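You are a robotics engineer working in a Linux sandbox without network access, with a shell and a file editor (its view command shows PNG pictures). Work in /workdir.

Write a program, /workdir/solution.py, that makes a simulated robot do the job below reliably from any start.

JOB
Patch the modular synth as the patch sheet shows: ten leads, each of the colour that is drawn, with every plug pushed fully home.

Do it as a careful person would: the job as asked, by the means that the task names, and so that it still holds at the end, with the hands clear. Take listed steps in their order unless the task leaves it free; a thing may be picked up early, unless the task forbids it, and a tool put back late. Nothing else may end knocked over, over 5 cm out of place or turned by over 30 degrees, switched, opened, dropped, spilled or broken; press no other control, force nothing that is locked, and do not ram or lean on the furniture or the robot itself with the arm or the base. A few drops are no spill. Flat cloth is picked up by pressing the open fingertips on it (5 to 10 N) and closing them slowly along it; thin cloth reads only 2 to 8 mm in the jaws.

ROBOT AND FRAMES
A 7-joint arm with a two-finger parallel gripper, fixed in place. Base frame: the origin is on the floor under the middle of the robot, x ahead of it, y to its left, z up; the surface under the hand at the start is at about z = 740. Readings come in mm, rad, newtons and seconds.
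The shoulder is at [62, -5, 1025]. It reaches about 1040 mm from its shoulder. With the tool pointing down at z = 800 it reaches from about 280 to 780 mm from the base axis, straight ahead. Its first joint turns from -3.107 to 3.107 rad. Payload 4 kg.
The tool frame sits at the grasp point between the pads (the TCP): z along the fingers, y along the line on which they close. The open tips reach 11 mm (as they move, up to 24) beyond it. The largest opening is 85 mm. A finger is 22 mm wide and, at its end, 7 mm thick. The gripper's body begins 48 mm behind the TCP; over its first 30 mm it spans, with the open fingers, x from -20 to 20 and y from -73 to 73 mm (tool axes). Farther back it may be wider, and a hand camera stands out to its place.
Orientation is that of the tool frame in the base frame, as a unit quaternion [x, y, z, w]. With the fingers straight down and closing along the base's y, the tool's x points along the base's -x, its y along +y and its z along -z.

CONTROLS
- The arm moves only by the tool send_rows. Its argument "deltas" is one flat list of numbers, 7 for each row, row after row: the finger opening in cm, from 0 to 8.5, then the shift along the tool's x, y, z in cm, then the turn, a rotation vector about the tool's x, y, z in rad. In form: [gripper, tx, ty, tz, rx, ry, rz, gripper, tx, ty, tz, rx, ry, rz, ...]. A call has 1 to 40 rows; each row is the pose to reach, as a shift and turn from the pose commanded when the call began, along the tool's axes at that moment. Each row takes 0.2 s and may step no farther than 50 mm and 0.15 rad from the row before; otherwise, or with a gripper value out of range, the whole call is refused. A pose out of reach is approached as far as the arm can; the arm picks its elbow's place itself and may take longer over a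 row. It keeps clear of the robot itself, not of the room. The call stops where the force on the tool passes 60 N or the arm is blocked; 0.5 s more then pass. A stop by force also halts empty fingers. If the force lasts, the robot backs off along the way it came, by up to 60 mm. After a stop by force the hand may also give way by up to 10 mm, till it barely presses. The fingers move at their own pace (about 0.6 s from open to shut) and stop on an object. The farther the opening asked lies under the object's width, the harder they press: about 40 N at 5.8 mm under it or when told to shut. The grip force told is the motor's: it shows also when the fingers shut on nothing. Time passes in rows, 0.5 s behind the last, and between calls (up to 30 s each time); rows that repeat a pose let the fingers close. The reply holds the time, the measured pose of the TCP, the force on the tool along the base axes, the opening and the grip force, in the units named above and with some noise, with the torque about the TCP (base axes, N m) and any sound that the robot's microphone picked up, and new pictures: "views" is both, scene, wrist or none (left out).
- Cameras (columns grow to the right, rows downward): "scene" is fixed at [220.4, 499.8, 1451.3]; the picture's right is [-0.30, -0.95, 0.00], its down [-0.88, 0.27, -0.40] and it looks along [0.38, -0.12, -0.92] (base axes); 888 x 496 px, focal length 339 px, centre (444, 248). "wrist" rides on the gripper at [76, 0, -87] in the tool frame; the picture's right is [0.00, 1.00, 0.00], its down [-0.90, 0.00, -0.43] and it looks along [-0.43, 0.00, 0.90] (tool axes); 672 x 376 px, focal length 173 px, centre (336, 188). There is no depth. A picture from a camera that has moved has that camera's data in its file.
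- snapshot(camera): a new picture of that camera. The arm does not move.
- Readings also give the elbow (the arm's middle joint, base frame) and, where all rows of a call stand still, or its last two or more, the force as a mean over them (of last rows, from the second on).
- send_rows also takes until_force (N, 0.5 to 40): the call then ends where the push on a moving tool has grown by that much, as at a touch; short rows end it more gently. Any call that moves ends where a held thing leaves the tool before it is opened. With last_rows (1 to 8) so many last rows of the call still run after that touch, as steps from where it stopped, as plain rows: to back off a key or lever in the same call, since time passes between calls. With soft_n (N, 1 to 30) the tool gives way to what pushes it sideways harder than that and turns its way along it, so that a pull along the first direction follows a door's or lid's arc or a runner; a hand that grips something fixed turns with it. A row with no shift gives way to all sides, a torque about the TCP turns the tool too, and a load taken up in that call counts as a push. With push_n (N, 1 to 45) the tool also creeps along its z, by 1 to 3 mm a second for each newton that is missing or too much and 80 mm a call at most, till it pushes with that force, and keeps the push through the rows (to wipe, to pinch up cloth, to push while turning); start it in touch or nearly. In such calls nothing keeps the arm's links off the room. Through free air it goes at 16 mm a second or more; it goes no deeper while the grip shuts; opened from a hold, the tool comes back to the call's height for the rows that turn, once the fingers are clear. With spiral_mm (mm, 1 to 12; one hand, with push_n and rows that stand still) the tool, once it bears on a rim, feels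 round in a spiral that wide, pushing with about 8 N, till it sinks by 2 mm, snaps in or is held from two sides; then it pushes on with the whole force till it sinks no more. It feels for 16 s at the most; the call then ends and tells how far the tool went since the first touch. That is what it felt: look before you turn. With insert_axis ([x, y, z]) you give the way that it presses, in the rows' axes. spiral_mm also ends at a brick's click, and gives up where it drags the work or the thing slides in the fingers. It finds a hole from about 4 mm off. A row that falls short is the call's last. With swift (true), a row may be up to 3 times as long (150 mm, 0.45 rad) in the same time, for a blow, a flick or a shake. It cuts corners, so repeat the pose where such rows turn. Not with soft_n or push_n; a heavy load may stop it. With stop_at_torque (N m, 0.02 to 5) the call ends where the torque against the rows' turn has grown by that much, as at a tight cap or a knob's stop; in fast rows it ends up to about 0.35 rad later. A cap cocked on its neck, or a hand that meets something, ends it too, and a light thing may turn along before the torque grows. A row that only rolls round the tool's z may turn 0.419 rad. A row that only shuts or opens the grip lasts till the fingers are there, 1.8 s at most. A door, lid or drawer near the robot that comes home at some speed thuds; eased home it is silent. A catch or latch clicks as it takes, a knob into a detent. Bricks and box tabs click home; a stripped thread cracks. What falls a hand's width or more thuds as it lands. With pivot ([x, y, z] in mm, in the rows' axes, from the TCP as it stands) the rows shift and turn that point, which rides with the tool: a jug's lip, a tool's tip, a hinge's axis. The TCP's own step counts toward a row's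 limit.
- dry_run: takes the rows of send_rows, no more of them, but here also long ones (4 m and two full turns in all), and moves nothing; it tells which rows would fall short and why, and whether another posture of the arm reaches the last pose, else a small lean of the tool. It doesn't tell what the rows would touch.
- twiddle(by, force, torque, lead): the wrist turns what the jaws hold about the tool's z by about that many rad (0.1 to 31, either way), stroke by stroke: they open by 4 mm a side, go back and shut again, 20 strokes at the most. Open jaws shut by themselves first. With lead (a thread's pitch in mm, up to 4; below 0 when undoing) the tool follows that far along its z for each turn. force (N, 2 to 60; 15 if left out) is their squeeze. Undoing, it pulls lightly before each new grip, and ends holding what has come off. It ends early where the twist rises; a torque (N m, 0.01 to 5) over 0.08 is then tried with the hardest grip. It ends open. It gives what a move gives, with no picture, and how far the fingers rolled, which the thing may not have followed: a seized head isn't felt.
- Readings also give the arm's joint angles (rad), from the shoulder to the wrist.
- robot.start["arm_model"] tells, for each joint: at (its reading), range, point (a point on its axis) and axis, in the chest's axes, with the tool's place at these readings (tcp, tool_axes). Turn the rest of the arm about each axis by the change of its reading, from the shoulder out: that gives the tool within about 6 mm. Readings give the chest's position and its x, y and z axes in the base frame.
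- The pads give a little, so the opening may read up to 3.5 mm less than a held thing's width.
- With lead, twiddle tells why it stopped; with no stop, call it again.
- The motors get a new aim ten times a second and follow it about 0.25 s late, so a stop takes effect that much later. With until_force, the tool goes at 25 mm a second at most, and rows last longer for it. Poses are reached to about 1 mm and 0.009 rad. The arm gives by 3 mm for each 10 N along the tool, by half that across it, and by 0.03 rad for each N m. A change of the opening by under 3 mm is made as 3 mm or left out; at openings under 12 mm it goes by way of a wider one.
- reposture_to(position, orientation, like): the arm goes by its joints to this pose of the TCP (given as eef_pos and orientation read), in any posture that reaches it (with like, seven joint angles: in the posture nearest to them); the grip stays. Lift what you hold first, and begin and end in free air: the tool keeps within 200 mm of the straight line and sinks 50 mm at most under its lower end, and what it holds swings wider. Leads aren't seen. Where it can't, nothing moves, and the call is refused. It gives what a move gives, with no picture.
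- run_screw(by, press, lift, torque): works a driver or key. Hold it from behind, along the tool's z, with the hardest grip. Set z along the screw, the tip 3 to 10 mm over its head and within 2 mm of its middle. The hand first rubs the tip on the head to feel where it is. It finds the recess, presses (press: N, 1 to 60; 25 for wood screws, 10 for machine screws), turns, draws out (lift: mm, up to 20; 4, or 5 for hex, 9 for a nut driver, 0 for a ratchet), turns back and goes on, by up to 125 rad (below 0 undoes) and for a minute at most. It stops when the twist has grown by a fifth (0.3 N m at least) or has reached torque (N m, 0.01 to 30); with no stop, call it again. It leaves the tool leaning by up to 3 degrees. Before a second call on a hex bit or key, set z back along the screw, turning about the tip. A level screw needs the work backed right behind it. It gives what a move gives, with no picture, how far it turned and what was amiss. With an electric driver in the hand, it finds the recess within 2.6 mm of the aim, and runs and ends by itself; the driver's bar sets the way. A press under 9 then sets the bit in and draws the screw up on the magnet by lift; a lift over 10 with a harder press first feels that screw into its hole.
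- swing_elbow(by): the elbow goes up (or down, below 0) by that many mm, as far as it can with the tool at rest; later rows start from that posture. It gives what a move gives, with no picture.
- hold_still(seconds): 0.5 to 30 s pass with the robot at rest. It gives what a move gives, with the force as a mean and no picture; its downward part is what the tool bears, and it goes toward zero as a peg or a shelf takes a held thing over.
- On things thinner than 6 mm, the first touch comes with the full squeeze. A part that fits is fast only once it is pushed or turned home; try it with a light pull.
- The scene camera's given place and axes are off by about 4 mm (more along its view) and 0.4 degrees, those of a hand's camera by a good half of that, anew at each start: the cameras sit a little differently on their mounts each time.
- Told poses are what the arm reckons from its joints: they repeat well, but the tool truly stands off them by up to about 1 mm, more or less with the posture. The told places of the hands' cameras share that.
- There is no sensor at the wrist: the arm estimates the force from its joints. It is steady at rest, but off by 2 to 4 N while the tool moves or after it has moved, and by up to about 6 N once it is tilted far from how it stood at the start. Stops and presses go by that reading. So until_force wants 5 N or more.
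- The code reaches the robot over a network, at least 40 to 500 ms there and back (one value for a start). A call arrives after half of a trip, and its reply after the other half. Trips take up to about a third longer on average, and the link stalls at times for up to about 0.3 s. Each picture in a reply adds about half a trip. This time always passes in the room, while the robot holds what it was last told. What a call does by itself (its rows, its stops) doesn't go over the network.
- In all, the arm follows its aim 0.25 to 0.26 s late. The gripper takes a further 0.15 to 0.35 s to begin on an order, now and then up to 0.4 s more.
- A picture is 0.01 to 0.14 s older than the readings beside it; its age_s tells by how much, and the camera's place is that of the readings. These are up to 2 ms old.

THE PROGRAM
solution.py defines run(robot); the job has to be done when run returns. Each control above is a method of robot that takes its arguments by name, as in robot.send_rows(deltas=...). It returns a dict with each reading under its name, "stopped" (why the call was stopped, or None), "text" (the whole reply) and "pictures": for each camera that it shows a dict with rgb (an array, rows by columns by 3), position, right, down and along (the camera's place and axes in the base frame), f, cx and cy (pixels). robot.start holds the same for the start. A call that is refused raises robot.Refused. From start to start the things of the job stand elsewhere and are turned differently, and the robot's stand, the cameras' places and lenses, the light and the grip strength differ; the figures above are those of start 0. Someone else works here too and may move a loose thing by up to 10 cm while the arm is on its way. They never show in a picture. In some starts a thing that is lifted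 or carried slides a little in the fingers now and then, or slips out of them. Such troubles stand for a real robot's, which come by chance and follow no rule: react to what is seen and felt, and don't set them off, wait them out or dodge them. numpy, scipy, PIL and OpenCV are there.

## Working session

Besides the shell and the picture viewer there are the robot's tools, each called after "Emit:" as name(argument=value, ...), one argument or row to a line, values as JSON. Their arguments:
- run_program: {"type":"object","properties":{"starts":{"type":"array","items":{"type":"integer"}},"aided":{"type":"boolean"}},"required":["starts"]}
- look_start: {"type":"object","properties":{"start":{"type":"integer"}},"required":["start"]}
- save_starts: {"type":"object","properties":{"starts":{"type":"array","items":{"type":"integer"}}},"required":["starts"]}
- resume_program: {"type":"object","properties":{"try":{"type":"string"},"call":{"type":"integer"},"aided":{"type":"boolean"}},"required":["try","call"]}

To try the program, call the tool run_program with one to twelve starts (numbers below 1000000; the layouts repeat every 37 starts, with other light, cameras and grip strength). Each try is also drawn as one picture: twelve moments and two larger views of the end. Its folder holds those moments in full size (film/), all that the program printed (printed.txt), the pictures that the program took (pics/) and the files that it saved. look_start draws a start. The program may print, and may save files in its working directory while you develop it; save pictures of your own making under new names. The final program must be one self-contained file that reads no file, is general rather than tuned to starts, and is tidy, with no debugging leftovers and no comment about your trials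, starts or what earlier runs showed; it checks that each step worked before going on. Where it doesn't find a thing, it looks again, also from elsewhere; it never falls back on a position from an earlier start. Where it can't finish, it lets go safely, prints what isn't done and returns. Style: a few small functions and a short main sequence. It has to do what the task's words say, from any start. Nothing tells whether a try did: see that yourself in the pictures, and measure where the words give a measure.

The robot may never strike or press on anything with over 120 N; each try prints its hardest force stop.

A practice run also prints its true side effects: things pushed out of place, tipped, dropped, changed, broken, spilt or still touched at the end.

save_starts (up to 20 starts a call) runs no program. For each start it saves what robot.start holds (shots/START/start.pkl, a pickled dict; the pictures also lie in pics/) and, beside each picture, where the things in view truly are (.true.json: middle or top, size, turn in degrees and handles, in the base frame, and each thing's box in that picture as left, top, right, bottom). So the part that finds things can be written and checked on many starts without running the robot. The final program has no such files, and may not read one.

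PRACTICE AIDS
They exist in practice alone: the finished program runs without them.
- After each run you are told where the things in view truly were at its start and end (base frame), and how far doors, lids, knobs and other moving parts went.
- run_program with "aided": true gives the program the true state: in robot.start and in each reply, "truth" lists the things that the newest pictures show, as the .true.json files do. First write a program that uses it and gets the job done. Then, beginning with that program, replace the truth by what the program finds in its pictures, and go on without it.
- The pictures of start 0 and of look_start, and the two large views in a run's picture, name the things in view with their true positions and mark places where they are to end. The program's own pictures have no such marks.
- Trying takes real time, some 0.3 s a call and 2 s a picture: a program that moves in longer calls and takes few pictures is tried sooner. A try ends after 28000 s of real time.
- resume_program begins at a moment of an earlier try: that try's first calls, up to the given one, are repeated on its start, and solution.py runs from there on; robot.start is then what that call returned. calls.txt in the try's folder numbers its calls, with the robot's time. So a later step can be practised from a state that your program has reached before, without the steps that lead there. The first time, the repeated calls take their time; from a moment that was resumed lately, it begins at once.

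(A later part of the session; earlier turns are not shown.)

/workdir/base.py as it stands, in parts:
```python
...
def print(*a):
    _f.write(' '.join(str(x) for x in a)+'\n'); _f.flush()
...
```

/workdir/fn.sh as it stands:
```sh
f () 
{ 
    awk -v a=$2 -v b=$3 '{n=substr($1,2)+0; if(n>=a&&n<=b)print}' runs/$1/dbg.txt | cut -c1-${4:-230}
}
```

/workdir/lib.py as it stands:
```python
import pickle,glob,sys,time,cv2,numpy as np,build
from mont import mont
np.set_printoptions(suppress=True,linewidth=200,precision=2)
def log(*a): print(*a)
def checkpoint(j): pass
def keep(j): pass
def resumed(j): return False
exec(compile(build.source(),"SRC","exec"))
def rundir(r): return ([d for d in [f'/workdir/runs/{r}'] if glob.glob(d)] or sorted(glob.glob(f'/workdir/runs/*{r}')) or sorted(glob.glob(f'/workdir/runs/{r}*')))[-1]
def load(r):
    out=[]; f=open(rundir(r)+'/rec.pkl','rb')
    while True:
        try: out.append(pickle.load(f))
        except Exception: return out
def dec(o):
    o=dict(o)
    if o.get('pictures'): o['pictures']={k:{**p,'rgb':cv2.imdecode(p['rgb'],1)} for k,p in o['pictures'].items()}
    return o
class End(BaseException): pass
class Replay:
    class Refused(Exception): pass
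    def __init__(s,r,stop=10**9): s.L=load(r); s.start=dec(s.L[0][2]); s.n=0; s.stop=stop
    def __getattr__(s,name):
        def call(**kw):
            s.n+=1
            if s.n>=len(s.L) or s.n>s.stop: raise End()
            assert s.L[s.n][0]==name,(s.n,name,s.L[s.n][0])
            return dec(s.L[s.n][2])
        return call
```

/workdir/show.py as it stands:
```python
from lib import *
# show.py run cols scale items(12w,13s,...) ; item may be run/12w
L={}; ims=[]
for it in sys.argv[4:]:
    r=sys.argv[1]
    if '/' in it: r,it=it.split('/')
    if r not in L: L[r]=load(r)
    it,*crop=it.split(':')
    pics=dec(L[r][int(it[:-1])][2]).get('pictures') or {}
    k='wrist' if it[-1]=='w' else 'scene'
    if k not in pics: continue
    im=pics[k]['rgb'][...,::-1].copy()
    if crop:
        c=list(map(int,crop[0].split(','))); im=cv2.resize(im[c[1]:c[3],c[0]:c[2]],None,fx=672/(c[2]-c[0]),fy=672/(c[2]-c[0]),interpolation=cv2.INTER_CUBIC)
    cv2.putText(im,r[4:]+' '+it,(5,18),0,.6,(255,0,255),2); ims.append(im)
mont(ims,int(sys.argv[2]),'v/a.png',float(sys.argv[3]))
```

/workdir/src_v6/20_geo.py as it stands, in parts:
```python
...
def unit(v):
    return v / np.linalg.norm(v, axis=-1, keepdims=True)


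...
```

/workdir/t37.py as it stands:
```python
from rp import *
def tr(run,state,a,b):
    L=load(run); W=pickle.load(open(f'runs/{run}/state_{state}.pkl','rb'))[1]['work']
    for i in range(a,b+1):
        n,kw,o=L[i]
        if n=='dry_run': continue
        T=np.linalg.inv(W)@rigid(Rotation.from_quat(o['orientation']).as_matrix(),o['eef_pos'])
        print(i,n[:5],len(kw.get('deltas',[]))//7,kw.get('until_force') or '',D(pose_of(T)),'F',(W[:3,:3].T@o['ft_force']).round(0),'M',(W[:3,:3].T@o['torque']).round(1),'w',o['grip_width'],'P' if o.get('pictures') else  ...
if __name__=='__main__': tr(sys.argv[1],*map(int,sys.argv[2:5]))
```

View /workdir/v/a.png

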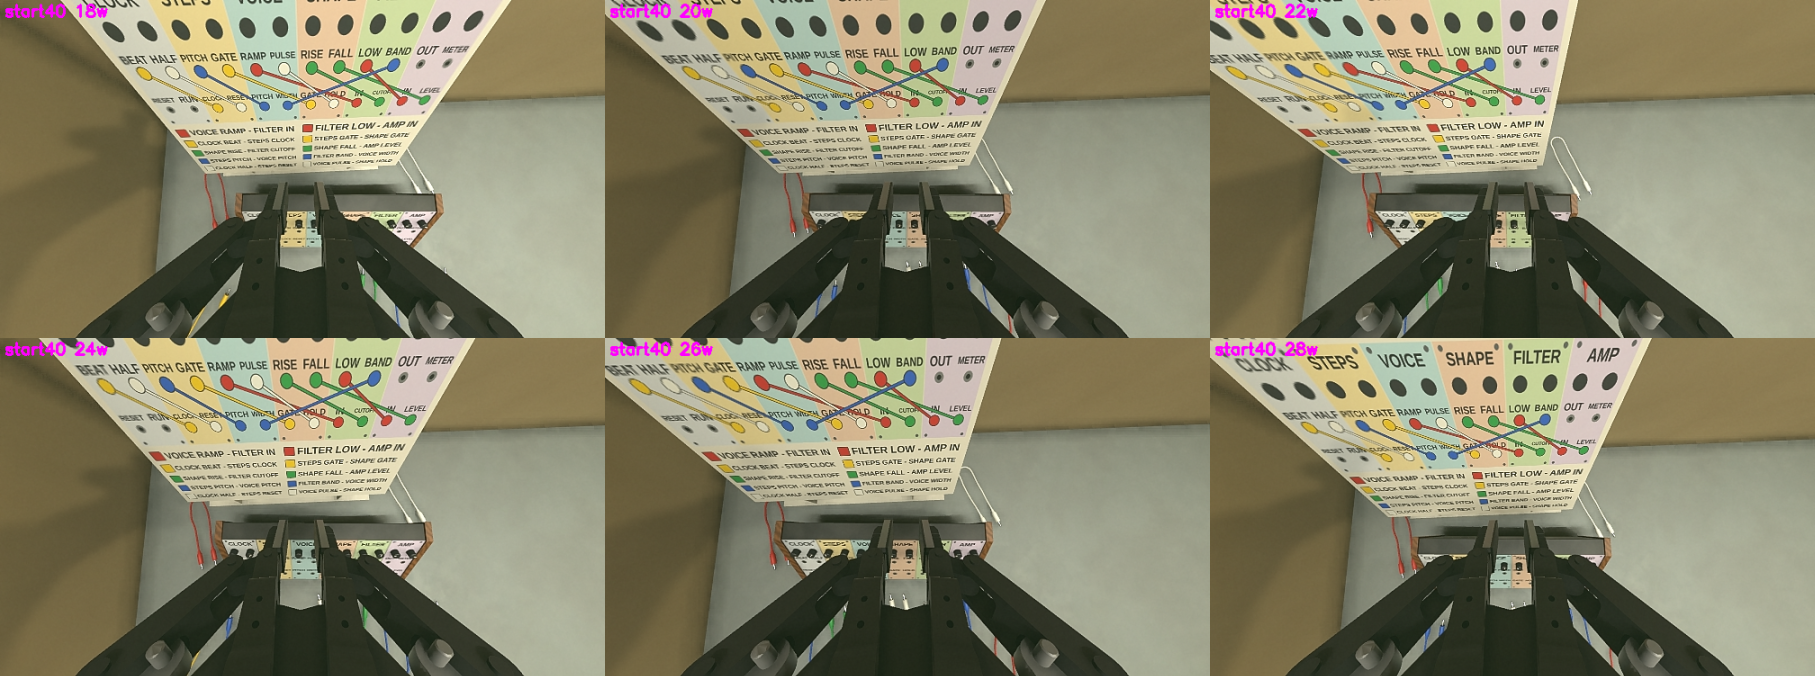

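```bash
cd /workdir && grep -h "short stopped" runs/0[12]*/dbg.txt | sed 's/.*row [0-9]*: //' | cut -c1-32 | sort | uniq -c; grep -l "blocked" runs/0[12]*/dbg.txt; python3 - <<'E'
import pickle,glob,numpy as np
for f in sorted(glob.glob('shots/*/start.pkl'),key=lambda f:int(f.split('/')[1])):
    s=pickle.load(open(f,'rb')); print(f.split('/')[1],np.round(s['joint angles'],2),np.round(s['eef_pos']),np.round(s['elbow']),np.round(s['orientation'],2),np.round(s['pictures']['scene']['position']))
E
```

```text
      1 the arm was blocked (arm near th
      2 the force on the tool changed b 
      7 the force on the tool changed by
      1 the held thing left the tool; th
runs/015_start3/dbg.txt
runs/016_start3/dbg.txt
runs/017_start0/dbg.txt
runs/018_start12/dbg.txt
runs/022_start21/dbg.txt
0 [ 0.34  0.24 -0.3   1.36  0.07  1.55  2.51] [ 404.  220. 1120.] [ 154.   28. 1434.] [0. 1. 0. 0.] [ 220.  500. 1451.]
1 [-0.56  0.42 -1.15  1.5   0.38  1.47  2.55] [ 452.   83. 1072.] [ 196.  -97. 1411.] [-0.  1.  0. -0.] [ 221. -649. 1292.]
2 [ 0.65  0.27 -0.13  1.56  0.04  1.32  2.36] [ 363.  283. 1043.] [ 152.   63. 1431.] [0. 1. 0. 0.] [ 220. -649. 1292.]
3 [ 1.56  0.14 -0.02  1.46  0.    1.54  1.56] [  55.  372. 1123.] [  66.   58. 1442.] [0. 1. 0. 0.] [ 220.  500. 1451.]
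4 [ 0.4   0.03 -0.2   1.58  0.01  1.53  2.55] [ 330.  180. 1124.] [  73.   -0. 1445.] [0. 1. 0. 0.] [  52. -499. 1292.]
5 [ 0.74  0.26 -0.1   1.49  0.03  1.39  2.3 ] [ 344.  304. 1066.] [ 144.   69. 1431.] [0. 1. 0. 0.] [ 401. -499. 1452.]
6 [ 1.09  0.28  0.02  1.38 -0.    1.48  2.07] [ 264.  377. 1091.] [ 119.  100. 1429.] [ 0.  1. -0.  0.] [ 221. -499. 1292.]
7 [1.37 0.11 0.   1.56 0.   1.46 1.78] [ 132.  353. 1100.] [  75.   45. 1443.] [0. 1. 0. 0.] [ 399. -499. 1292.]
8 [ 0.35  0.3  -0.38  1.52  0.11  1.34  2.41] [ 400.  246. 1047.] [ 176.   36. 1428.] [0. 1. 0. 0.] [  51. -650. 1452.]
9 [ 1.22  0.23 -0.01  1.48  0.    1.42  1.91] [ 196.  385. 1078.] [  99.   90. 1434.] [0. 1. 0. 0.] [ 221. -499. 1292.]
10 [ 0.8   0.27  0.01  1.4  -0.    1.48  2.35] [ 358.  303. 1091.] [ 142.   76. 1430.] [0. 1. 0. 0.] [ 400. -649. 1452.]
11 [-0.62  0.56 -1.3   1.35  0.54  1.62  2.53] [ 486.   50. 1094.] [ 231. -135. 1385.] [0. 1. 0. 0.] [ 220. -499. 1292.]
12 [-0.12  0.36 -0.82  1.6   0.27  1.3   2.4 ] [ 422.  183. 1029.] [ 201.  -25. 1421.] [ 0.  1. -0.  0.] [  50. -649. 1452.]
13 [ 1.32  0.27 -0.78  1.47  0.19  1.48  1.04] [ -70.  370. 1094.] [  94.  102. 1432.] [0. 1. 0. 0.] [  50.  500. 1451.]
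14 [ 0.2   0.4   0.56  1.43 -0.21  1.38 -2.78] [ 514.  -77. 1042.] [ 223.   27. 1412.] [0. 1. 0. 0.] [  51. -650. 1452.]
15 [-0.53  0.41 -1.18  1.37  0.38  1.6   2.54] [ 450.   92. 1116.] [ 195.  -90. 1413.] [-0.  1.  0.  0.] [  51. -499. 1452.]
16 [-0.58  0.42 -1.14  1.5   0.38  1.46  2.57] [ 453.   75. 1072.] [ 193.  -98. 1412.] [0. 1. 0. 0.] [ 220.  500. 1451.]
17 [-0.5   0.41 -1.14  1.46  0.37  1.51  2.51] [ 448.  106. 1087.] [ 198.  -85. 1413.] [-0.  1.  0.  0.] [ 400.  649. 1451.]
18 [-0.61  0.24  0.17  1.47 -0.04  1.43 -2.37] [ 368. -276. 1080.] [ 141.  -63. 1433.] [-0.  1.  0.  0.] [  51. -499. 1292.]
19 [-0.3   0.24  0.5   1.35 -0.11  1.58 -2.35] [ 383. -254. 1126.] [ 156.  -36. 1433.] [-0.  1.  0.  0.] [  51. -500. 1452.]
20 [ 1.55  0.36 -0.02  1.41  0.01  1.37  1.57] [  60.  456. 1047.] [  68.  148. 1419.] [0. 1. 0. 0.] [ 400. -499. 1452.]
21 [ 1.46  0.24 -0.48  1.62  0.11  1.32  1.19] [ -44.  374. 1047.] [  77.   94. 1435.] [-0.  1.  0.  0.] [ 220.  650. 1451.]
22 [-0.12  0.34 -0.8   1.58  0.25  1.32  2.43] [ 424.  180. 1038.] [ 196.  -24. 1422.] [0. 1. 0. 0.] [  51. -650. 1292.]
23 [ 1.45  0.13 -0.03  1.54  0.    1.48  1.66] [  92.  365. 1103.] [  72.   52. 1442.] [0. 1. 0. 0.] [ 220.  500. 1451.]
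24 [ 0.31  0.43 -0.37  1.36  0.15  1.38  2.46] [ 463.  246. 1041.] [ 226.   47. 1409.] [0. 1. 0. 0.] [ 401. -499. 1292.]
```

```bash
cd /workdir && python3 - <<'E'
import cv2
a=cv2.imread('runs/022_start21/film/11_19s.png') if 0 else None
import glob
fs=sorted(glob.glob('runs/022_start21/film/*')); print(fs[-1]); 
E
cp "$(ls runs/022_start21/film/* | tail -1)" v/a.png
```

```text
runs/022_start21/film/11_19s.png
```

View /workdir/v/a.png

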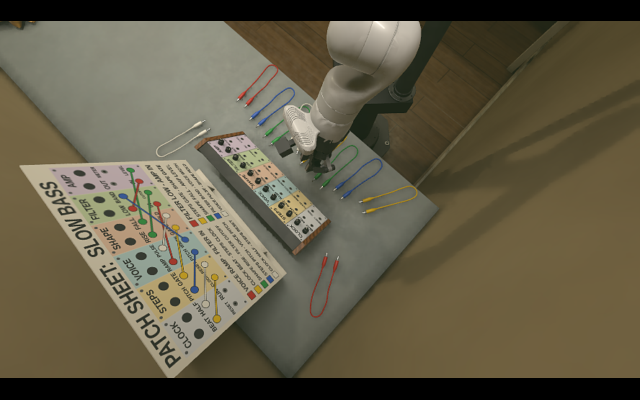

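```bash
cd /workdir && cat > t59.py <<'E'
from rp import *
import glob
for d in sorted(glob.glob('runs/01[5-9]_*')+glob.glob('runs/02*_*')):
    try: L=load(d[5:])
    except Exception as e: continue
    if 'pictures' not in L[0][2] or 'scene' not in L[0][2]['pictures']: continue
    cam=np.array(L[0][2]['pictures']['scene']['position'])
    E=[]; notes=set()
    for i,(n,kw,o) in enumerate(L):
        t=str(o.get('text'))
        if 'elbow' in o:
            e=np.array(o['elbow']); E.append(e)
            if 'blocked' in str(o.get('stopped')): print('   ',d[5:],i,'cam',cam.round(),'elbow',e.round(),np.round(o['joint angles'],2),o['stopped'][:70])
        if 'body' in t or 'itself' in t: notes.add((i,t[t.find('body')-70:t.find('body')+30]))
    E=np.array(E); u=unit(cam[:2]); s=np.clip(E[:,:2]@u,0,None); dist=np.hypot(np.linalg.norm(E[:,:2]-np.outer(s,u),axis=1),E[:,2]-cam[2])
    k=dist.argmin(); print(d[5:],cam.round(),'min',dist[k].round(),E[k].round(),len(notes),list(notes)[:1])
E
python3 t59.py 2>&1 | cut -c1-260
```

```text
015_start0 [ 220.  500. 1451.] min 34.0 [  26.  -21. 1444.] 0 []
015_start1 [ 221. -649. 1292.] min 62.0 [ 172. -314. 1282.] 0 []
    015_start3 211 cam [ 220.  500. 1451.] elbow [-253.  233. 1183.] [ 2.53  1.17  1.25  2.32 -2.06  0.4   0.78] stopped in row 5: the arm was blocked (forearm on something outside); 
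    015_start3 229 cam [ 220.  500. 1451.] elbow [-293.  195. 1147.] [ 2.66  1.26  1.32  2.35 -1.98  0.4   0.59] stopped in row 22: the arm was blocked; the commanded pose is now the 
    015_start3 232 cam [ 220.  500. 1451.] elbow [-282.  205. 1159.] [ 2.63  1.23  1.43  2.4  -1.98  0.49  0.71] stopped in row 3: the arm was blocked; the commanded pose is now the m
015_start3 [ 220.  500. 1451.] min 22.0 [  58.   96. 1435.] 0 []
016_start0 [ 220.  500. 1451.] min 52.0 [  85.  192. 1399.] 0 []
016_start1 [ 221. -649. 1292.] min 122.0 [ 212. -256. 1322.] 0 []
    016_start3 187 cam [ 220.  500. 1451.] elbow [-209.  275. 1196.] [ 2.37  1.14  1.32  2.21 -1.04  0.45  0.08] stopped in row 3: the arm was blocked (forearm on something outside); 
    016_start3 207 cam [ 220.  500. 1451.] elbow [-126.  286. 1272.] [ 2.17  0.93  1.01  2.28 -1.09  0.14  0.14] stopped in row 3: the arm was blocked (forearm on something outside); 
016_start3 [ 220.  500. 1451.] min 38.0 [  66.   58. 1442.] 0 []
016_start8 [  51. -650. 1452.] min 46.0 [  47.  -22. 1445.] 0 []
    017_start0 387 cam [ 220.  500. 1451.] elbow [-145.  340. 1165.] [ 2.13  1.22  1.13  1.99 -1.33  0.14  0.31] stopped in row 3: the arm was blocked (forearm on something outside); 
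017_start0 [ 220.  500. 1451.] min 39.0 [  75.   80. 1438.] 0 []
017_start1 [ 221. -649. 1292.] min 38.0 [  82. -340. 1271.] 0 []
017_start3 [ 220.  500. 1451.] min 24.0 [  60.   93. 1435.] 0 []
017_start8 [  51. -650. 1452.] min 44.0 [  45.  -21. 1445.] 0 []
018_start0 [ 220.  500. 1451.] min 44.0 [  62.   34. 1444.] 0 []
018_start1 [ 221. -649. 1292.] min 17.0 [ 114. -308. 1306.] 0 []
018_start10 [ 400. -649. 1452.] min 68.0 [  69.   17. 1445.] 0 []
    018_start12 442 cam [  50. -649. 1452.] elbow [ 134.  338. 1265.] [ 1.39  0.95  1.75  1.79 -0.39  1.43 -1.31] the arm was blocked; the commanded pose is now the measured one
    018_start12 443 cam [  50. -649. 1452.] elbow [ 137.  339. 1262.] [ 1.38  0.96  1.69  1.83 -0.44  1.37 -1.31] stopped in row 3: the arm was blocked (forearm on something outside); 
    018_start12 444 cam [  50. -649. 1452.] elbow [ 138.  337. 1264.] [ 1.38  0.95  1.69  1.83 -0.44  1.36 -1.32] the arm was blocked (forearm on something outside); the commanded pose
018_start12 [  50. -649. 1452.] min 89.0 [  86.   19. 1444.] 0 []
018_start3 [ 220.  500. 1451.] min 19.0 [  44.  104. 1432.] 0 []
018_start8 [  51. -650. 1452.] min 20.0 [  15.    9. 1443.] 0 []
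019_start0 [ 220.  500. 1451.] min 41.0 [  83.   97. 1434.] 0 []
019_start1 [ 221. -649. 1292.] min 16.0 [  93. -316. 1301.] 0 []
019_start10 [ 400. -649. 1452.] min 79.0 [  84.   13. 1445.] 0 []
019_start12 [  50. -649. 1452.] min 65.0 [  65.   -7. 1446.] 0 []
019_start23 [ 220.  500. 1451.] min 31.0 [  71.  138. 1422.] 0 []
019_start3 [ 220.  500. 1451.] min 21.0 [  56.   95. 1435.] 0 []
019_start4 [  52. -499. 1292.] min 169.0 [  73.   -0. 1445.] 0 []
019_start8 [  51. -650. 1452.] min 37.0 [  37.   -1. 1445.] 0 []
020_start10 [ 400. -649. 1452.] min 80.0 [  86.   13. 1445.] 0 []
020_start12 [  50. -649. 1452.] min 62.0 [  62.   -8. 1446.] 0 []
020_start2 [ 220. -649. 1292.] min 168.0 [  65.   32. 1444.] 0 []
020_start4 [  52. -499. 1292.] min 169.0 [  73.   -0. 1445.] 0 []
020_start5 [ 401. -499. 1452.] min 21.0 [  41.  -20. 1445.] 0 []
020_start6 [ 221. -499. 1292.] min 170.0 [  64.   41. 1444.] 0 []
020_start7 [ 399. -499. 1292.] min 59.0 [ 268. -298. 1237.] 0 []
020_start8 [  51. -650. 1452.] min 44.0 [  44.   -2. 1445.] 0 []
021_start10 [ 400. -649. 1452.] min 91.0 [  77.   47. 1443.] 0 []
021_start11 [ 220. -499. 1292.] min 171.0 [  78.   11. 1445.] 0 []
021_start13 [  50.  500. 1451.] min 42.0 [  46.  133. 1424.] 0 []
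021_start14 [  51. -650. 1452.] min 65.0 [  65.   -6. 1446.] 0 []
021_start15 [  51. -499. 1452.] min 65.0 [  66.   -5. 1446.] 0 []
021_start16 [ 220.  500. 1451.] min 28.0 [  64.   86. 1437.] 0 []
021_start17 [ 400.  649. 1451.] min 26.0 [  79.  126. 1426.] 0 []
021_start18 [  51. -499. 1292.] min 40.0 [  70. -314. 1304.] 0 []
021_start19 [  51. -500. 1452.] min 35.0 [  35.   -2. 1445.] 0 []
021_start20 [ 400. -499. 1452.] min 64.0 [  78.    4. 1445.] 0 []
021_start5 [ 401. -499. 1452.] min 27.0 [  45.  -14. 1445.] 0 []
021_start9 [ 221. -499. 1292.] min 174.0 [  87.   13. 1444.] 0 []
    022_start21 13 cam [ 220.  650. 1451.] elbow [  54.  193. 1399.] [ 1.63  0.47  0.41  1.82  0.11  0.66 -0.94] stopped in row 7: the arm was blocked (arm near the robot's body); the
022_start21 [ 220.  650. 1451.] min 46.0 [  77.   94. 1435.] 1 [(13, "so far: 1\nstopped in row 7: the arm was blocked (arm near the robot's body); the commanded pose is n")]
022_start22 [  51. -650. 1292.] min 167.0 [  58.   37. 1444.] 0 []
022_start24 [ 401. -499. 1292.] min 3.0 [ 222. -280. 1294.] 0 []
022_start37 [ 220.  500. 1291.] min 7.0 [ 133.  312. 1297.] 0 []
022_start38 [  50. -649. 1292.] min 70.0 [  43. -371. 1223.] 0 []
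022_start40 [ 400. -499. 1292.] min 211.0 [ 138.   83. 1430.] 0 []
022_start42 [ 220. -499. 1292.] min 27.0 [ 138. -336. 1266.] 0 []
022_start43 [ 220. -649. 1292.] min 142.0 [ 214. -224. 1347.] 0 []
022_start47 [ 400.  500. 1451.] min 19.0 [  66.   56. 1442.] 0 []
022_start54 [ 400.  649. 1451.] min 20.0 [  73.  106. 1432.] 0 []
022_start56 [  51. -649. 1452.] min 25.0 [  25.  -19. 1444.] 0 []
022_start57 [ 400. -499. 1452.] min 76.0 [  64.   41. 1444.] 0 []
```

```bash
cd /workdir && . ./fn.sh; f 022_start54 902 945 220 | cut -d']' -f2- | grep -v poke; python3 t37.py 022_start54 902 902 922; python3 show.py 022_start54 3 0.9 897w 898w 899w 900w 901w 902w 904w 905w 906w 907w 908w 909w 910w 911w 912w 913w 914w 915w 916w
```

```text
 fit [ 0.48 -0.2   0.    0.17] 45 0.15
 STEP green (0, 9) [ 0.13  0.5  -0.03  1.52 -0.08  1.    0.61]
 loose green [  76.82 -472.66    7.07   -0.25    0.68] [  33.74 -483.48    7.65    1.1     0.65] [-183.12 -510.42    6.44   -2.54    0.64] [-182.33 -560.46    8.65    2.94    0.53]
 swing 120 [-0.57  1.24 -0.68  1.13 -0.27  1.04  2.42]
 close [  33.74 -483.48    7.65    1.1    -0.07    0.65] 2 [  33.74 -483.67    6.94    1.04    0.1     0.68] [  33.82 -483.59    6.8     1.04    0.08    0.68]
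 grasp [ 0. 48.] 0 8 
 lowered False [-0.18 -0.27  0.7 ] [ 1.53 -2.33 -0.5 ]
 held [ 0.87 -0.79 -0.01] 0.74 10.8
 HEARD thud, thud
 push [-0.68 -0.21 10.36] 3.5 None 10.8
 HEARD snap
 push [-0.14 -0.12 18.62] 19.2 snap 10.8
 fit [ 0.5  -0.21 -0.    0.  ] 39 0.13
 STEP green (1, 6) [ 1.64  0.67  0.2   1.22 -0.03  1.17 -0.74]
 end [-298.06 -131.37    1.61]
 loose green [  -2.18 -529.46    7.09   -1.08    0.62] [-189.72 -496.58    5.8    -2.35    0.61]
902 send_ 7  [ -73. -420.  213.   -0.    0.    8.] F [ 3. -1.  1.] M [0.1 0.5 0.1] w 22.0 P  
904 send_ 12  [  -3. -520.   91.   55.   -0.   42.] F [ 3. -1. -2.] M [0.  0.3 0.3] w 22.0   
905 send_ 5  [   6. -533.   75.   63.   -0.   46.] F [ 2. -0.  1.] M [-0.2  0.5  0.2] w 22.0 P  
907 send_ 7  [ -18. -520.   70.   63.  -23.   46.] F [3. 0. 1.] M [-0.3  0.7  0.2] w 22.0 P  
908 swing 0  [ -18. -520.   70.   62.  -23.   47.] F [ 1. -1.  1.] M [-0.2  0.4 -0.1] w 22.0   
909 send_ 6  [   8. -533.   77.   63.   -0.   46.] F [ 2.  0. -0.] M [-0.1  0.3  0.2] w 22.0   
911 send_ 4  [  25. -498.   40.   60.   -0.   45.] F [ 0. -2.  1.] M [-0.1  0.4  0.2] w 16.0   
912 send_ 6 6 [  26. -498.   26.   60.   -0.   45.] F [ 2. -2. -0.] M [0.2 0.3 0.2] w 16.0   
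913 send_ 2  [  26. -498.   26.   59.    0.   45.] F [ 1. -2.  2.] M [0.2 0.3 0.1] w 10.8   
914 send_ 3 9 [   6. -531.   77.   60.    0.   45.] F [3. 0. 0.] M [-0.2  0.5  0.2] w 10.8   
915 send_ 3  [   6. -531.   78.   60.    0.   45.] F [ 3. -0.  1.] M [-0.3  0.6  0.2] w 10.8 P  
917 send_ 12 9 [-175. -471.  150.   50.   -0.   19.] F [ 1. -0. -2.] M [-0.1 -0.1 -0.1] w 10.8   
918 send_ 12 9 [-176. -232.  150.   14.   -0.    6.] F [ 1. -1. -2.] M [ 0.2 -0.1 -0. ] w 10.8  thud, thud 
919 send_ 12 9 [ -51. -106.  128.    0.   -0.    3.] F [-0. -1.  0.] M [-0.1 -0.  -0.1] w 10.8   
920 send_ 7 9 [ -22. -106.   99.    0.   -0.    3.] F [-1. -1.  0.] M [-0.1 -0.1  0.1] w 10.8   
921 send_ 10 9 [ -16. -105.   92.    0.   -0.    3.] F [-4.  1.  4.] M [-0.   0.1  0. ] w 10.8   
922 send_ 16 18 [ -10. -105.   89.    0.   -0.    3.] F [-1.  2.  4.] M [-0.2 -0.1  0.2] w 10.8   stopped in row 13: the force on the tool changed by as much 
```

View /workdir/v/a.png

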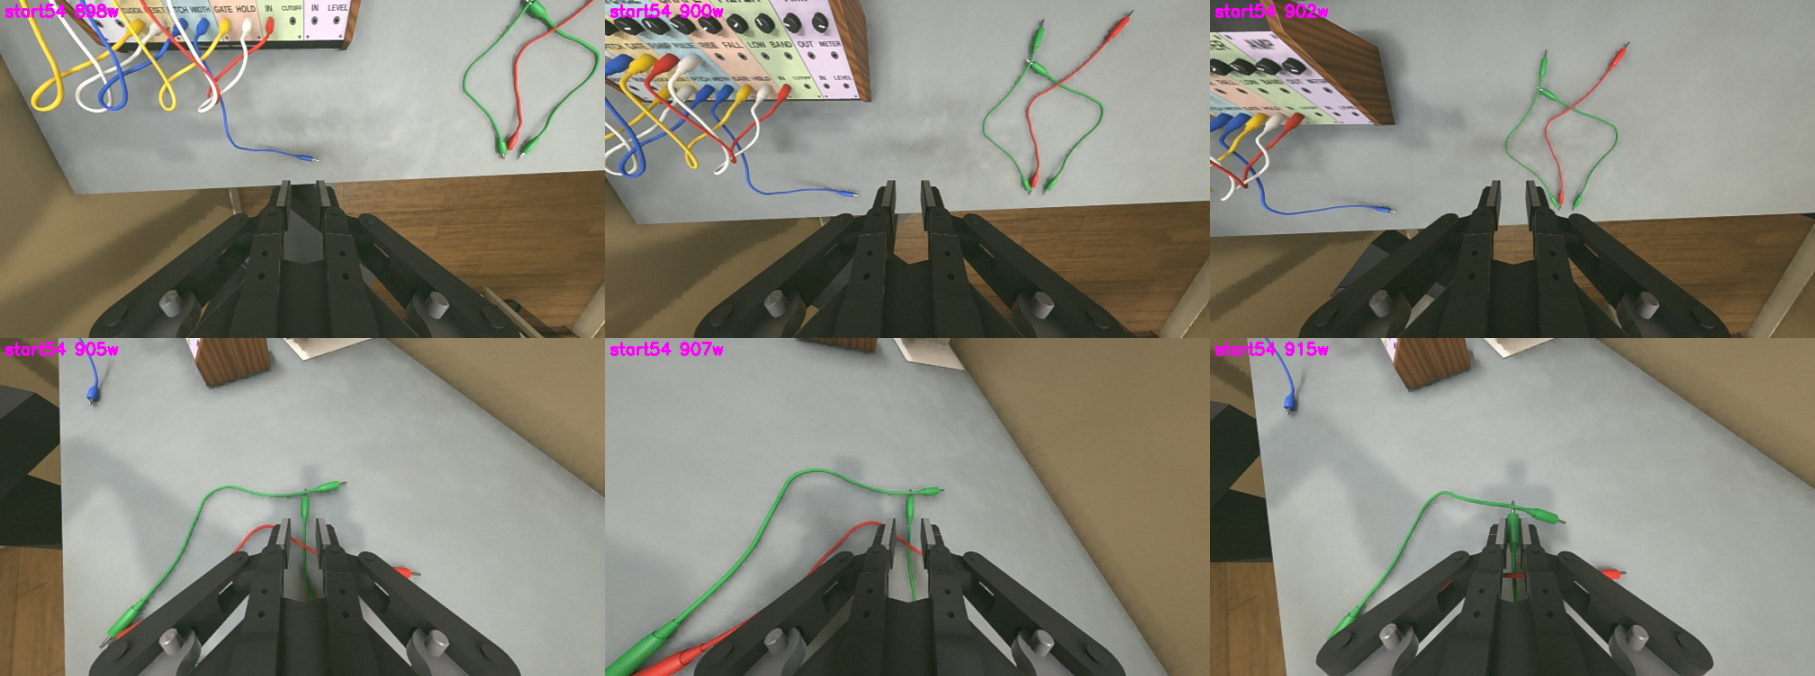

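```bash
cd /workdir && . ./fn.sh; f 022_start42 195 470 200 | cut -d']' -f2- | grep "close\|lowered\|loose" | cut -c1-150; python3 show.py 022_start42 3 0.9 199w:186,60,486,228 200w:186,60,486,228 201w:186,60,486,228 202w:186,60,486,228 1274w:186,60,486,228 1275w:186,60,486,228 1276w:186,60,486,228 1277w:186,60,486,228 1278w:186,60,486,228 1279w:186,60,486,228 445w:186,60,486,228 444w:186,60,486,228 443w:186,60,486,228;  f 022_start42 1268 1380 200 | cut -d']' -f2- | grep "close\|lowered\|loose" | cut -c1-150
```

```text
 loose blue [  51.42 -350.17    7.      0.99    0.66] [-179.49 -425.48    8.6     3.15    0.54] [-160.34 -150.5     7.52   -0.12    0.48] [-164.54 -18
 loose white [ 113.35 -265.49    8.17    2.9     0.84] [-131.87  -29.03    9.24   -0.17    0.81] [-137.24  -62.48    9.15   -0.16    0.79] [ 124.25 -2
 loose yellow [-141.44   17.83    7.16   -0.      0.46] [-141.08   51.8     6.96   -0.01    0.45] [-43.53 306.4    6.39   0.48   0.41] [-36.71 296.37 
 close [-43.53 306.4    6.39   0.48  -0.07   0.41] 2 [-44.1  306.     6.33   0.49  -0.05   0.48]
 lowered True [ 0.97  0.23 10.08] [0.92 2.19 0.4 ]
 loose green [  40.65 -541.82    6.07    0.87    0.76] [  67.59 -474.95    6.93    0.04    0.69] [-196.64 -558.55    7.91   -2.35    0.59] [-165.89 -5
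 loose red [  51.5  -551.28    7.62    0.49    0.69] [ -85.57 -247.49    6.86   -0.12    0.65] [ -81.31 -213.83    6.83   -0.13    0.65] [-171.14 -513
 loose green [  40.65 -541.82    6.07    0.87    0.76] [  67.59 -474.95    6.93    0.04    0.69] [-196.64 -558.55    7.91   -2.35    0.59] [-165.89 -5
 loose red [  51.5  -551.28    7.62    0.49    0.69] [ -85.57 -247.49    6.86   -0.12    0.65] [ -81.31 -213.83    6.83   -0.13    0.65] [-171.14 -513
 loose white [ 113.09 -265.93    9.44    2.88    0.84] [-131.85  -29.06    8.98   -0.17    0.8 ] [-137.54  -62.36    8.39   -0.16    0.79] [ 123.74 -2
 loose yellow [-141.5    17.79    7.06   -0.      0.46] [-141.18   51.83    6.76   -0.01    0.45] [-43.63 307.11   6.04   0.51   0.41]
 close [-43.63 307.11   6.04   0.51  -0.04   0.41] 2 [-43.8  305.93   7.7    0.49  -0.07   0.48]
 lowered True [0.7  0.09 9.83] [0.71 1.29 0.2 ]
 loose blue [  51.43 -349.98    7.34    0.99    0.66] [-179.5  -425.5     8.86   -3.17    0.54] [-164.52 -184.45    7.42   -0.11    0.51] [-160.51 -15
 loose blue [  51.43 -349.98    7.34    0.99    0.66] [-179.5  -425.5     8.86   -3.17    0.54] [-164.52 -184.45    7.42   -0.11    0.51] [-160.51 -15
 loose white [ 124.69 -232.3     7.11    2.97    0.85] [ 113.36 -265.6     8.93    2.89    0.82] [-132.05  -29.05    9.33   -0.17    0.8 ] [-137.68  -
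 loose yellow [-141.54   17.69    6.95   -0.      0.46] [-141.53   51.7     7.12   -0.      0.45] [-43.78 306.42   6.54   0.52   0.4 ]
 close [-43.78 306.42   6.54   0.52  -0.01   0.4 ] 2 [-43.83 306.17   6.64   0.5   -0.02   0.48]
 lowered True [-0.85  0.72 10.1 ] [1.1  0.39 1.8 ]
 loose yellow [-141.35   17.74    6.97   -0.      0.46] [-141.53   51.83    7.08   -0.      0.45] [-35.03 295.91   7.21   0.67   0.4 ]
 close [-35.03 295.91   7.21   0.67  -0.08   0.4 ] 2 [-35.41 296.09   6.27   0.73   0.02   0.51] [-35.38 296.04   6.21   0.73   0.02   0.51]
 lowered True [ 0.26 -0.32  9.57] [0.51 1.5  0.6 ]
 loose yellow [-141.68   17.76    6.86    0.      0.46] [-141.22   51.67    7.06   -0.01    0.45] [-34.91 296.16   6.55   0.68   0.41]
 close [-34.91 296.16   6.55   0.68  -0.08   0.41] 2 [-44.28 306.34   8.02   0.5   -0.09   0.53] [-34.25 296.18   5.73   0.71  -0.02   0.54]
 lowered True [-0.19 -0.03  9.75] [0.41 1.1  2.9 ]
 loose yellow [-141.71   17.69    6.85   -0.01    0.46] [-141.47   51.68    6.89   -0.01    0.45] [-43.34 307.71   5.87   0.53   0.41]
 close [-43.34 307.71   5.87   0.53   0.02   0.41] 2 [-43.66 307.05   8.09   0.5   -0.05   0.54]
 lowered True [ 0.19 -0.15  9.73] [1.71 0.89 2.4 ]
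 loose yellow [-141.51   17.69    6.83   -0.      0.45] [-141.58   51.81    6.86    0.      0.45] [-43.38 307.68   6.01   0.49   0.43]
 close [-43.38 307.68   6.01   0.49  -0.03   0.43] 2 [-34.25 296.36   6.13   0.68   0.13   0.52] [-44.47 306.6    7.97   0.5   -0.07   0.55]
 lowered True [-1.21  0.71  7.72] [0.42 3.   2.  ]
 loose yellow [-141.51   17.78    6.86   -0.01    0.46] [-141.36   51.75    6.86   -0.      0.44] [-34.96 295.69   6.69   0.7    0.4 ]
 close [-34.96 295.69   6.69   0.7   -0.08   0.4 ] 2 [-34.3  295.61   5.77   0.74  -0.02   0.56] [-34.17 295.73   5.73   0.73   0.01   0.56]
 lowered True [ 1.17 -0.69  7.34] [-0.27  3.3   1.  ]
 loose yellow [-141.61   17.65    7.04   -0.01    0.46] [-141.43   51.64    7.21   -0.02    0.45] [-43.32 308.54   5.67   0.51   0.44] [-34.42 296.14 
 close [-43.32 308.54   5.67   0.51  -0.01   0.44] 2 [-43.26 307.67   5.8    0.5    0.02   0.58] [-34.02 295.92   6.37   0.69   0.15   0.56] [-43.3  3
 lowered True [ 1.43 -0.45  9.86] [1.91 0.89 2.4 ]
 loose yellow [-141.57   17.74    7.12   -0.      0.45] [-43.13 308.76   5.77   0.54   0.45] [-141.08   51.77    7.17   -0.01    0.45] [-33.11 296.46 
 close [-141.08   51.77    7.17   -0.01   -0.08    0.45] 3 [-141.77   52.03    6.54   -0.01   -0.01    0.63] [-141.75   52.04    6.51   -0.01   -0.03 
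 lowered False [-0.08 -0.02  0.88] [ 0.02  2.1  -0.7 ]
 lowered False [ 0.04 -0.35  0.67] [ 0.5 -0.4 -0.4]
 loose yellow [-107.51   69.98    7.35   -0.61    0.47] [-133.28   20.25    7.83   -0.73    0.46] [-43.27 308.43   6.26   0.52   0.45] [-33.27 296.07 
 loose red [  51.34 -551.51    7.38    0.49    0.75] [-171.91 -512.52    8.27    2.06    0.61] [ -13.71 -593.77    4.65    0.87    0.39] [ -23.45 -608
 close [  51.34 -551.51    7.38    0.49    0.02    0.75] 3 [  51.65 -551.98    6.85    0.48    0.03    0.82] [  51.71 -551.98    6.93    0.48    0.03 
 lowered True [ 0.28 -0.46 10.72] [-1.17  4.31  2.9 ]
 loose red [  51.54 -550.57    8.27    0.48    0.76] [-171.99 -512.65    8.34    2.11    0.61]
 close [  51.54 -550.57    8.27    0.48    0.04    0.76] 3 [  51.73 -551.68    7.05    0.51    0.03    0.83] [  51.74 -551.74    6.84    0.51    0.02 
 lowered True [ 0.96 -0.37 10.42] [1.32 2.59 2.7 ]
 loose red [  51.18 -551.21    7.4     0.52    0.76] [-171.92 -511.81    8.75    2.08    0.6 ]
 close [  51.18 -551.21    7.4     0.52    0.02    0.76] 3 [  52.15 -551.42    6.02    0.51    0.04    0.84] [  52.31 -551.38    5.99    0.52    0.03 
 lowered True [ 0.35 -0.23 10.62] [0.42 3.   2.2 ]
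 loose red [  51.46 -551.08    7.19    0.52    0.76] [-171.84 -512.4     8.33    2.09    0.6 ] [ -24.19 -610.1     7.67    0.63    0.38] [ -52.03 -633
 close [-171.84 -512.4     8.33    2.09   -0.17    0.6 ] 3 [-172.34 -513.03    6.      2.27   -0.01    0.8 ] [-172.39 -512.97    6.05    2.27    0.   
 lowered False [ 0.41 -0.4   0.02] [-0.29  1.7   1.9 ]
 lowered False [ 0.11 -0.44  0.  ] [-1.09  1.91  2.  ]
```

View /workdir/v/a.png

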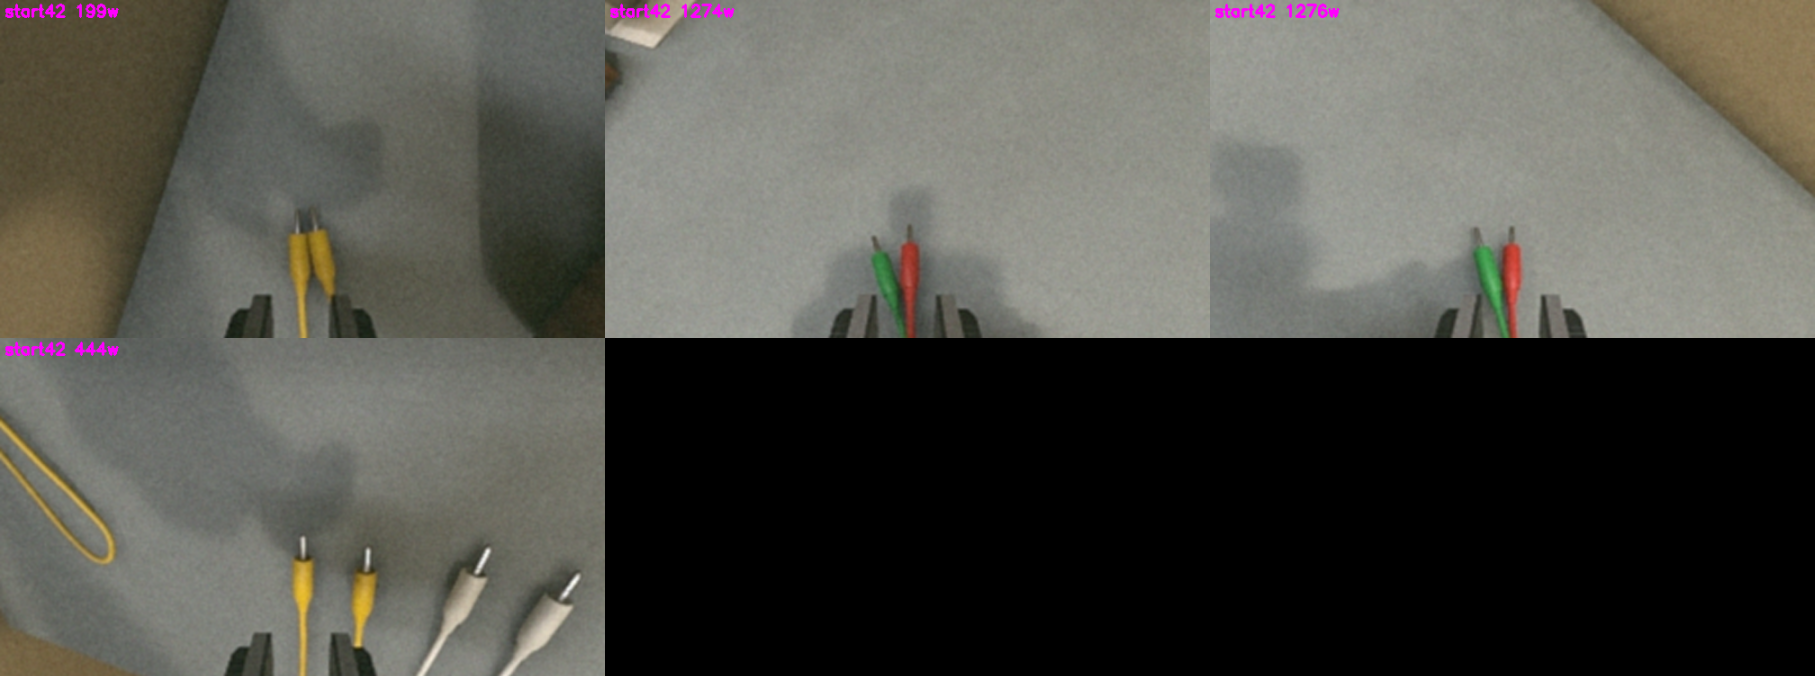

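```bash
cd /workdir && . ./fn.sh; f 022_start22 1061 1130 170 | cut -d']' -f2- | grep -v poke; python3 t37.py 022_start22 1061 1061 1080; python3 show.py 022_start22 3 0.9 510w:136,0,536,230 511w:136,0,536,230 512w:136,0,536,230 513w:136,0,536,230 514w:136,0,536,230 1054w:136,0,536,230 1055w:136,0,536,230 1056w:136,0,536,230 1057w:136,0,536,230 1058w:136,0,536,230  1066w 1067w 1068w 1084w:136,0,536,230 1085w:136,0,536,230 1086w:136,0,536,230 1087w:136,0,536,230 1088w:136,0,536,230
```

```text
 fit [ 0.38 -0.12 -0.   -0.17] 26 0.2
 STEP blue (1, 9) [ 0.12  0.78 -0.32  1.04  0.17  1.23  0.38]
 end [15.02 29.63 17.75]
 loose blue
 stretch [-39.52  16.04  58.47   0.95  -0.06   0.  ] [-23.05  13.26  58.1    0.51  -0.59] 0.54
 grasp [ 0. 48.] 149 11 
 swing 117 [ 0.05  0.69 -0.68  1.73  0.08  0.41  0.71]
 swing 292 [-0.59  1.96 -1.35  1.98 -0.2  -0.18  2.2 ]
 short stopped in row 2: the force on the tool changed by [-57.39  -6.99  78.76   0.51   0.     1.43] [-37.48   5.14  75.18   0.51   0.     1.43] [-4.17
 TROUBLE the hand was held up on its way
 swing 173 [-0.13  1.34 -0.58  1.93  1.12 -0.92  0.3 ]
 recentre [-0.78  3.1  -0.84]
 unwind [ 1.42  0.05  0.68  2.03  3.06 -0.46 -3.06]
 unwound [ 0.78  0.06  0.    2.02  0.02  0.46 -0.02]
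 fit [ 0.44 -0.31  0.   -0.33] 27 0.11
 STEP blue (1, 9) [ 0.23  0.75 -0.08  1.05 -0.01  1.22  0.48]
 end [-5.51 46.32 62.28]
 loose blue
 stretch [-34.65  11.65  58.75   0.27  -0.2    0.  ] [-22.55  16.02  62.61  -0.27  -0.89] 0.54
 TROUBLE no way to take the lead
 fit [ 0.53 -0.24 -0.   -0.17] 28 0.12
 STEP blue (1, 9) [ 0.28  0.74  0.02  1.06 -0.08  1.21  0.53]
 end [-122.65 -118.35  307.99]
 loose blue
 stretch [-85.73 -68.44 220.69  -2.    -0.74   0.  ] [-82.72 -68.08 220.    -1.99  -1.28] 0.1
 TROUBLE the cord is not where it was
 fit [ 0.41 -0.23 -0.   -0.17] 29 0.15
 STEP blue (1, 9) [ 0.29  0.74  0.04  1.06 -0.1   1.21  0.55]
 end [-122.09 -118.54  307.15]
 loose blue
1061 send_ 7  [-110. -261.  214.   -0.    0.    8.] F [ 0. -0.  1.] M [-0.  -0.1 -0.2] w 22.4 P  
1063 send_ 12 9 [-43.  13. 139.  34.  -0.   3.] F [ 0. -0.  2.] M [-0.  -0.  -0.1] w 22.4 P  
1065 send_ 4 9 [-32.  -1. 137.  34.  13.   3.] F [-1.  1. -0.] M [-0.1 -0.1 -0.2] w 22.4 P  
1067 send_ 8 9 [-60.  39. 133.  34. -23.   3.] F [-0. -0.  1.] M [ 0.2 -0.2 -0.1] w 22.4 P  
1068 send_ 4 9 [-43.  13. 138.  34.  -0.   4.] F [0. 1. 1.] M [-0.2 -0.  -0.2] w 22.4   
1070 send_ 12  [-84. -22. 162.  30.  -0.  33.] F [ 0. -0.  1.] M [-0.  -0.   0.1] w 22.4   
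1071 swing 0  [-84. -22. 162.  30.   0.  33.] F [1. 1. 1.] M [-0.2 -0.   0. ] w 22.4   
1072 send_ 12 9 [-85. -21.  83.  29.  -0.  82.] F [0. 0. 2.] M [-0.2 -0.1  0.2] w 22.4   
1073 swing 0  [-85. -21.  83.  29.  -0.  82.] F [-1.  1.  2.] M [-0.2 -0.1  0.1] w 22.4   
1074 send_ 2 9 [-57.  -7.  79.  29.   0.  82.] F [-4.  0.  4.] M [-0.2 -0.1 -0. ] w 22.4   stopped in row 2: the force on the tool changed by as much a
1075 send_ 1  [-57.  -7.  78.  29.   0.  82.] F [-4.  0.  3.] M [-0.2 -0.1  0. ] w 22.4   
1076 swing 0  [-57.  -7.  79.  29.   0.  82.] F [-5. -0.  3.] M [-0.2 -0.2 -0.1] w 22.4   
1078 send_ 12 9 [-174.   -5.  180.   29.    0.   40.] F [ 0.  0. -0.] M [-0.  -0.2  0. ] w 22.4   
1079 send_ 12 9 [-188.   16.  246.    9.   -0.   24.] F [ 0. -1.  2.] M [0.2 0.1 0. ] w 22.4   
1080 send_ 6 9 [-194.   25.  299.   -0.   -0.   35.] F [ 0. -0.  1.] M [ 0.  -0.1 -0. ] w 22.4   
```

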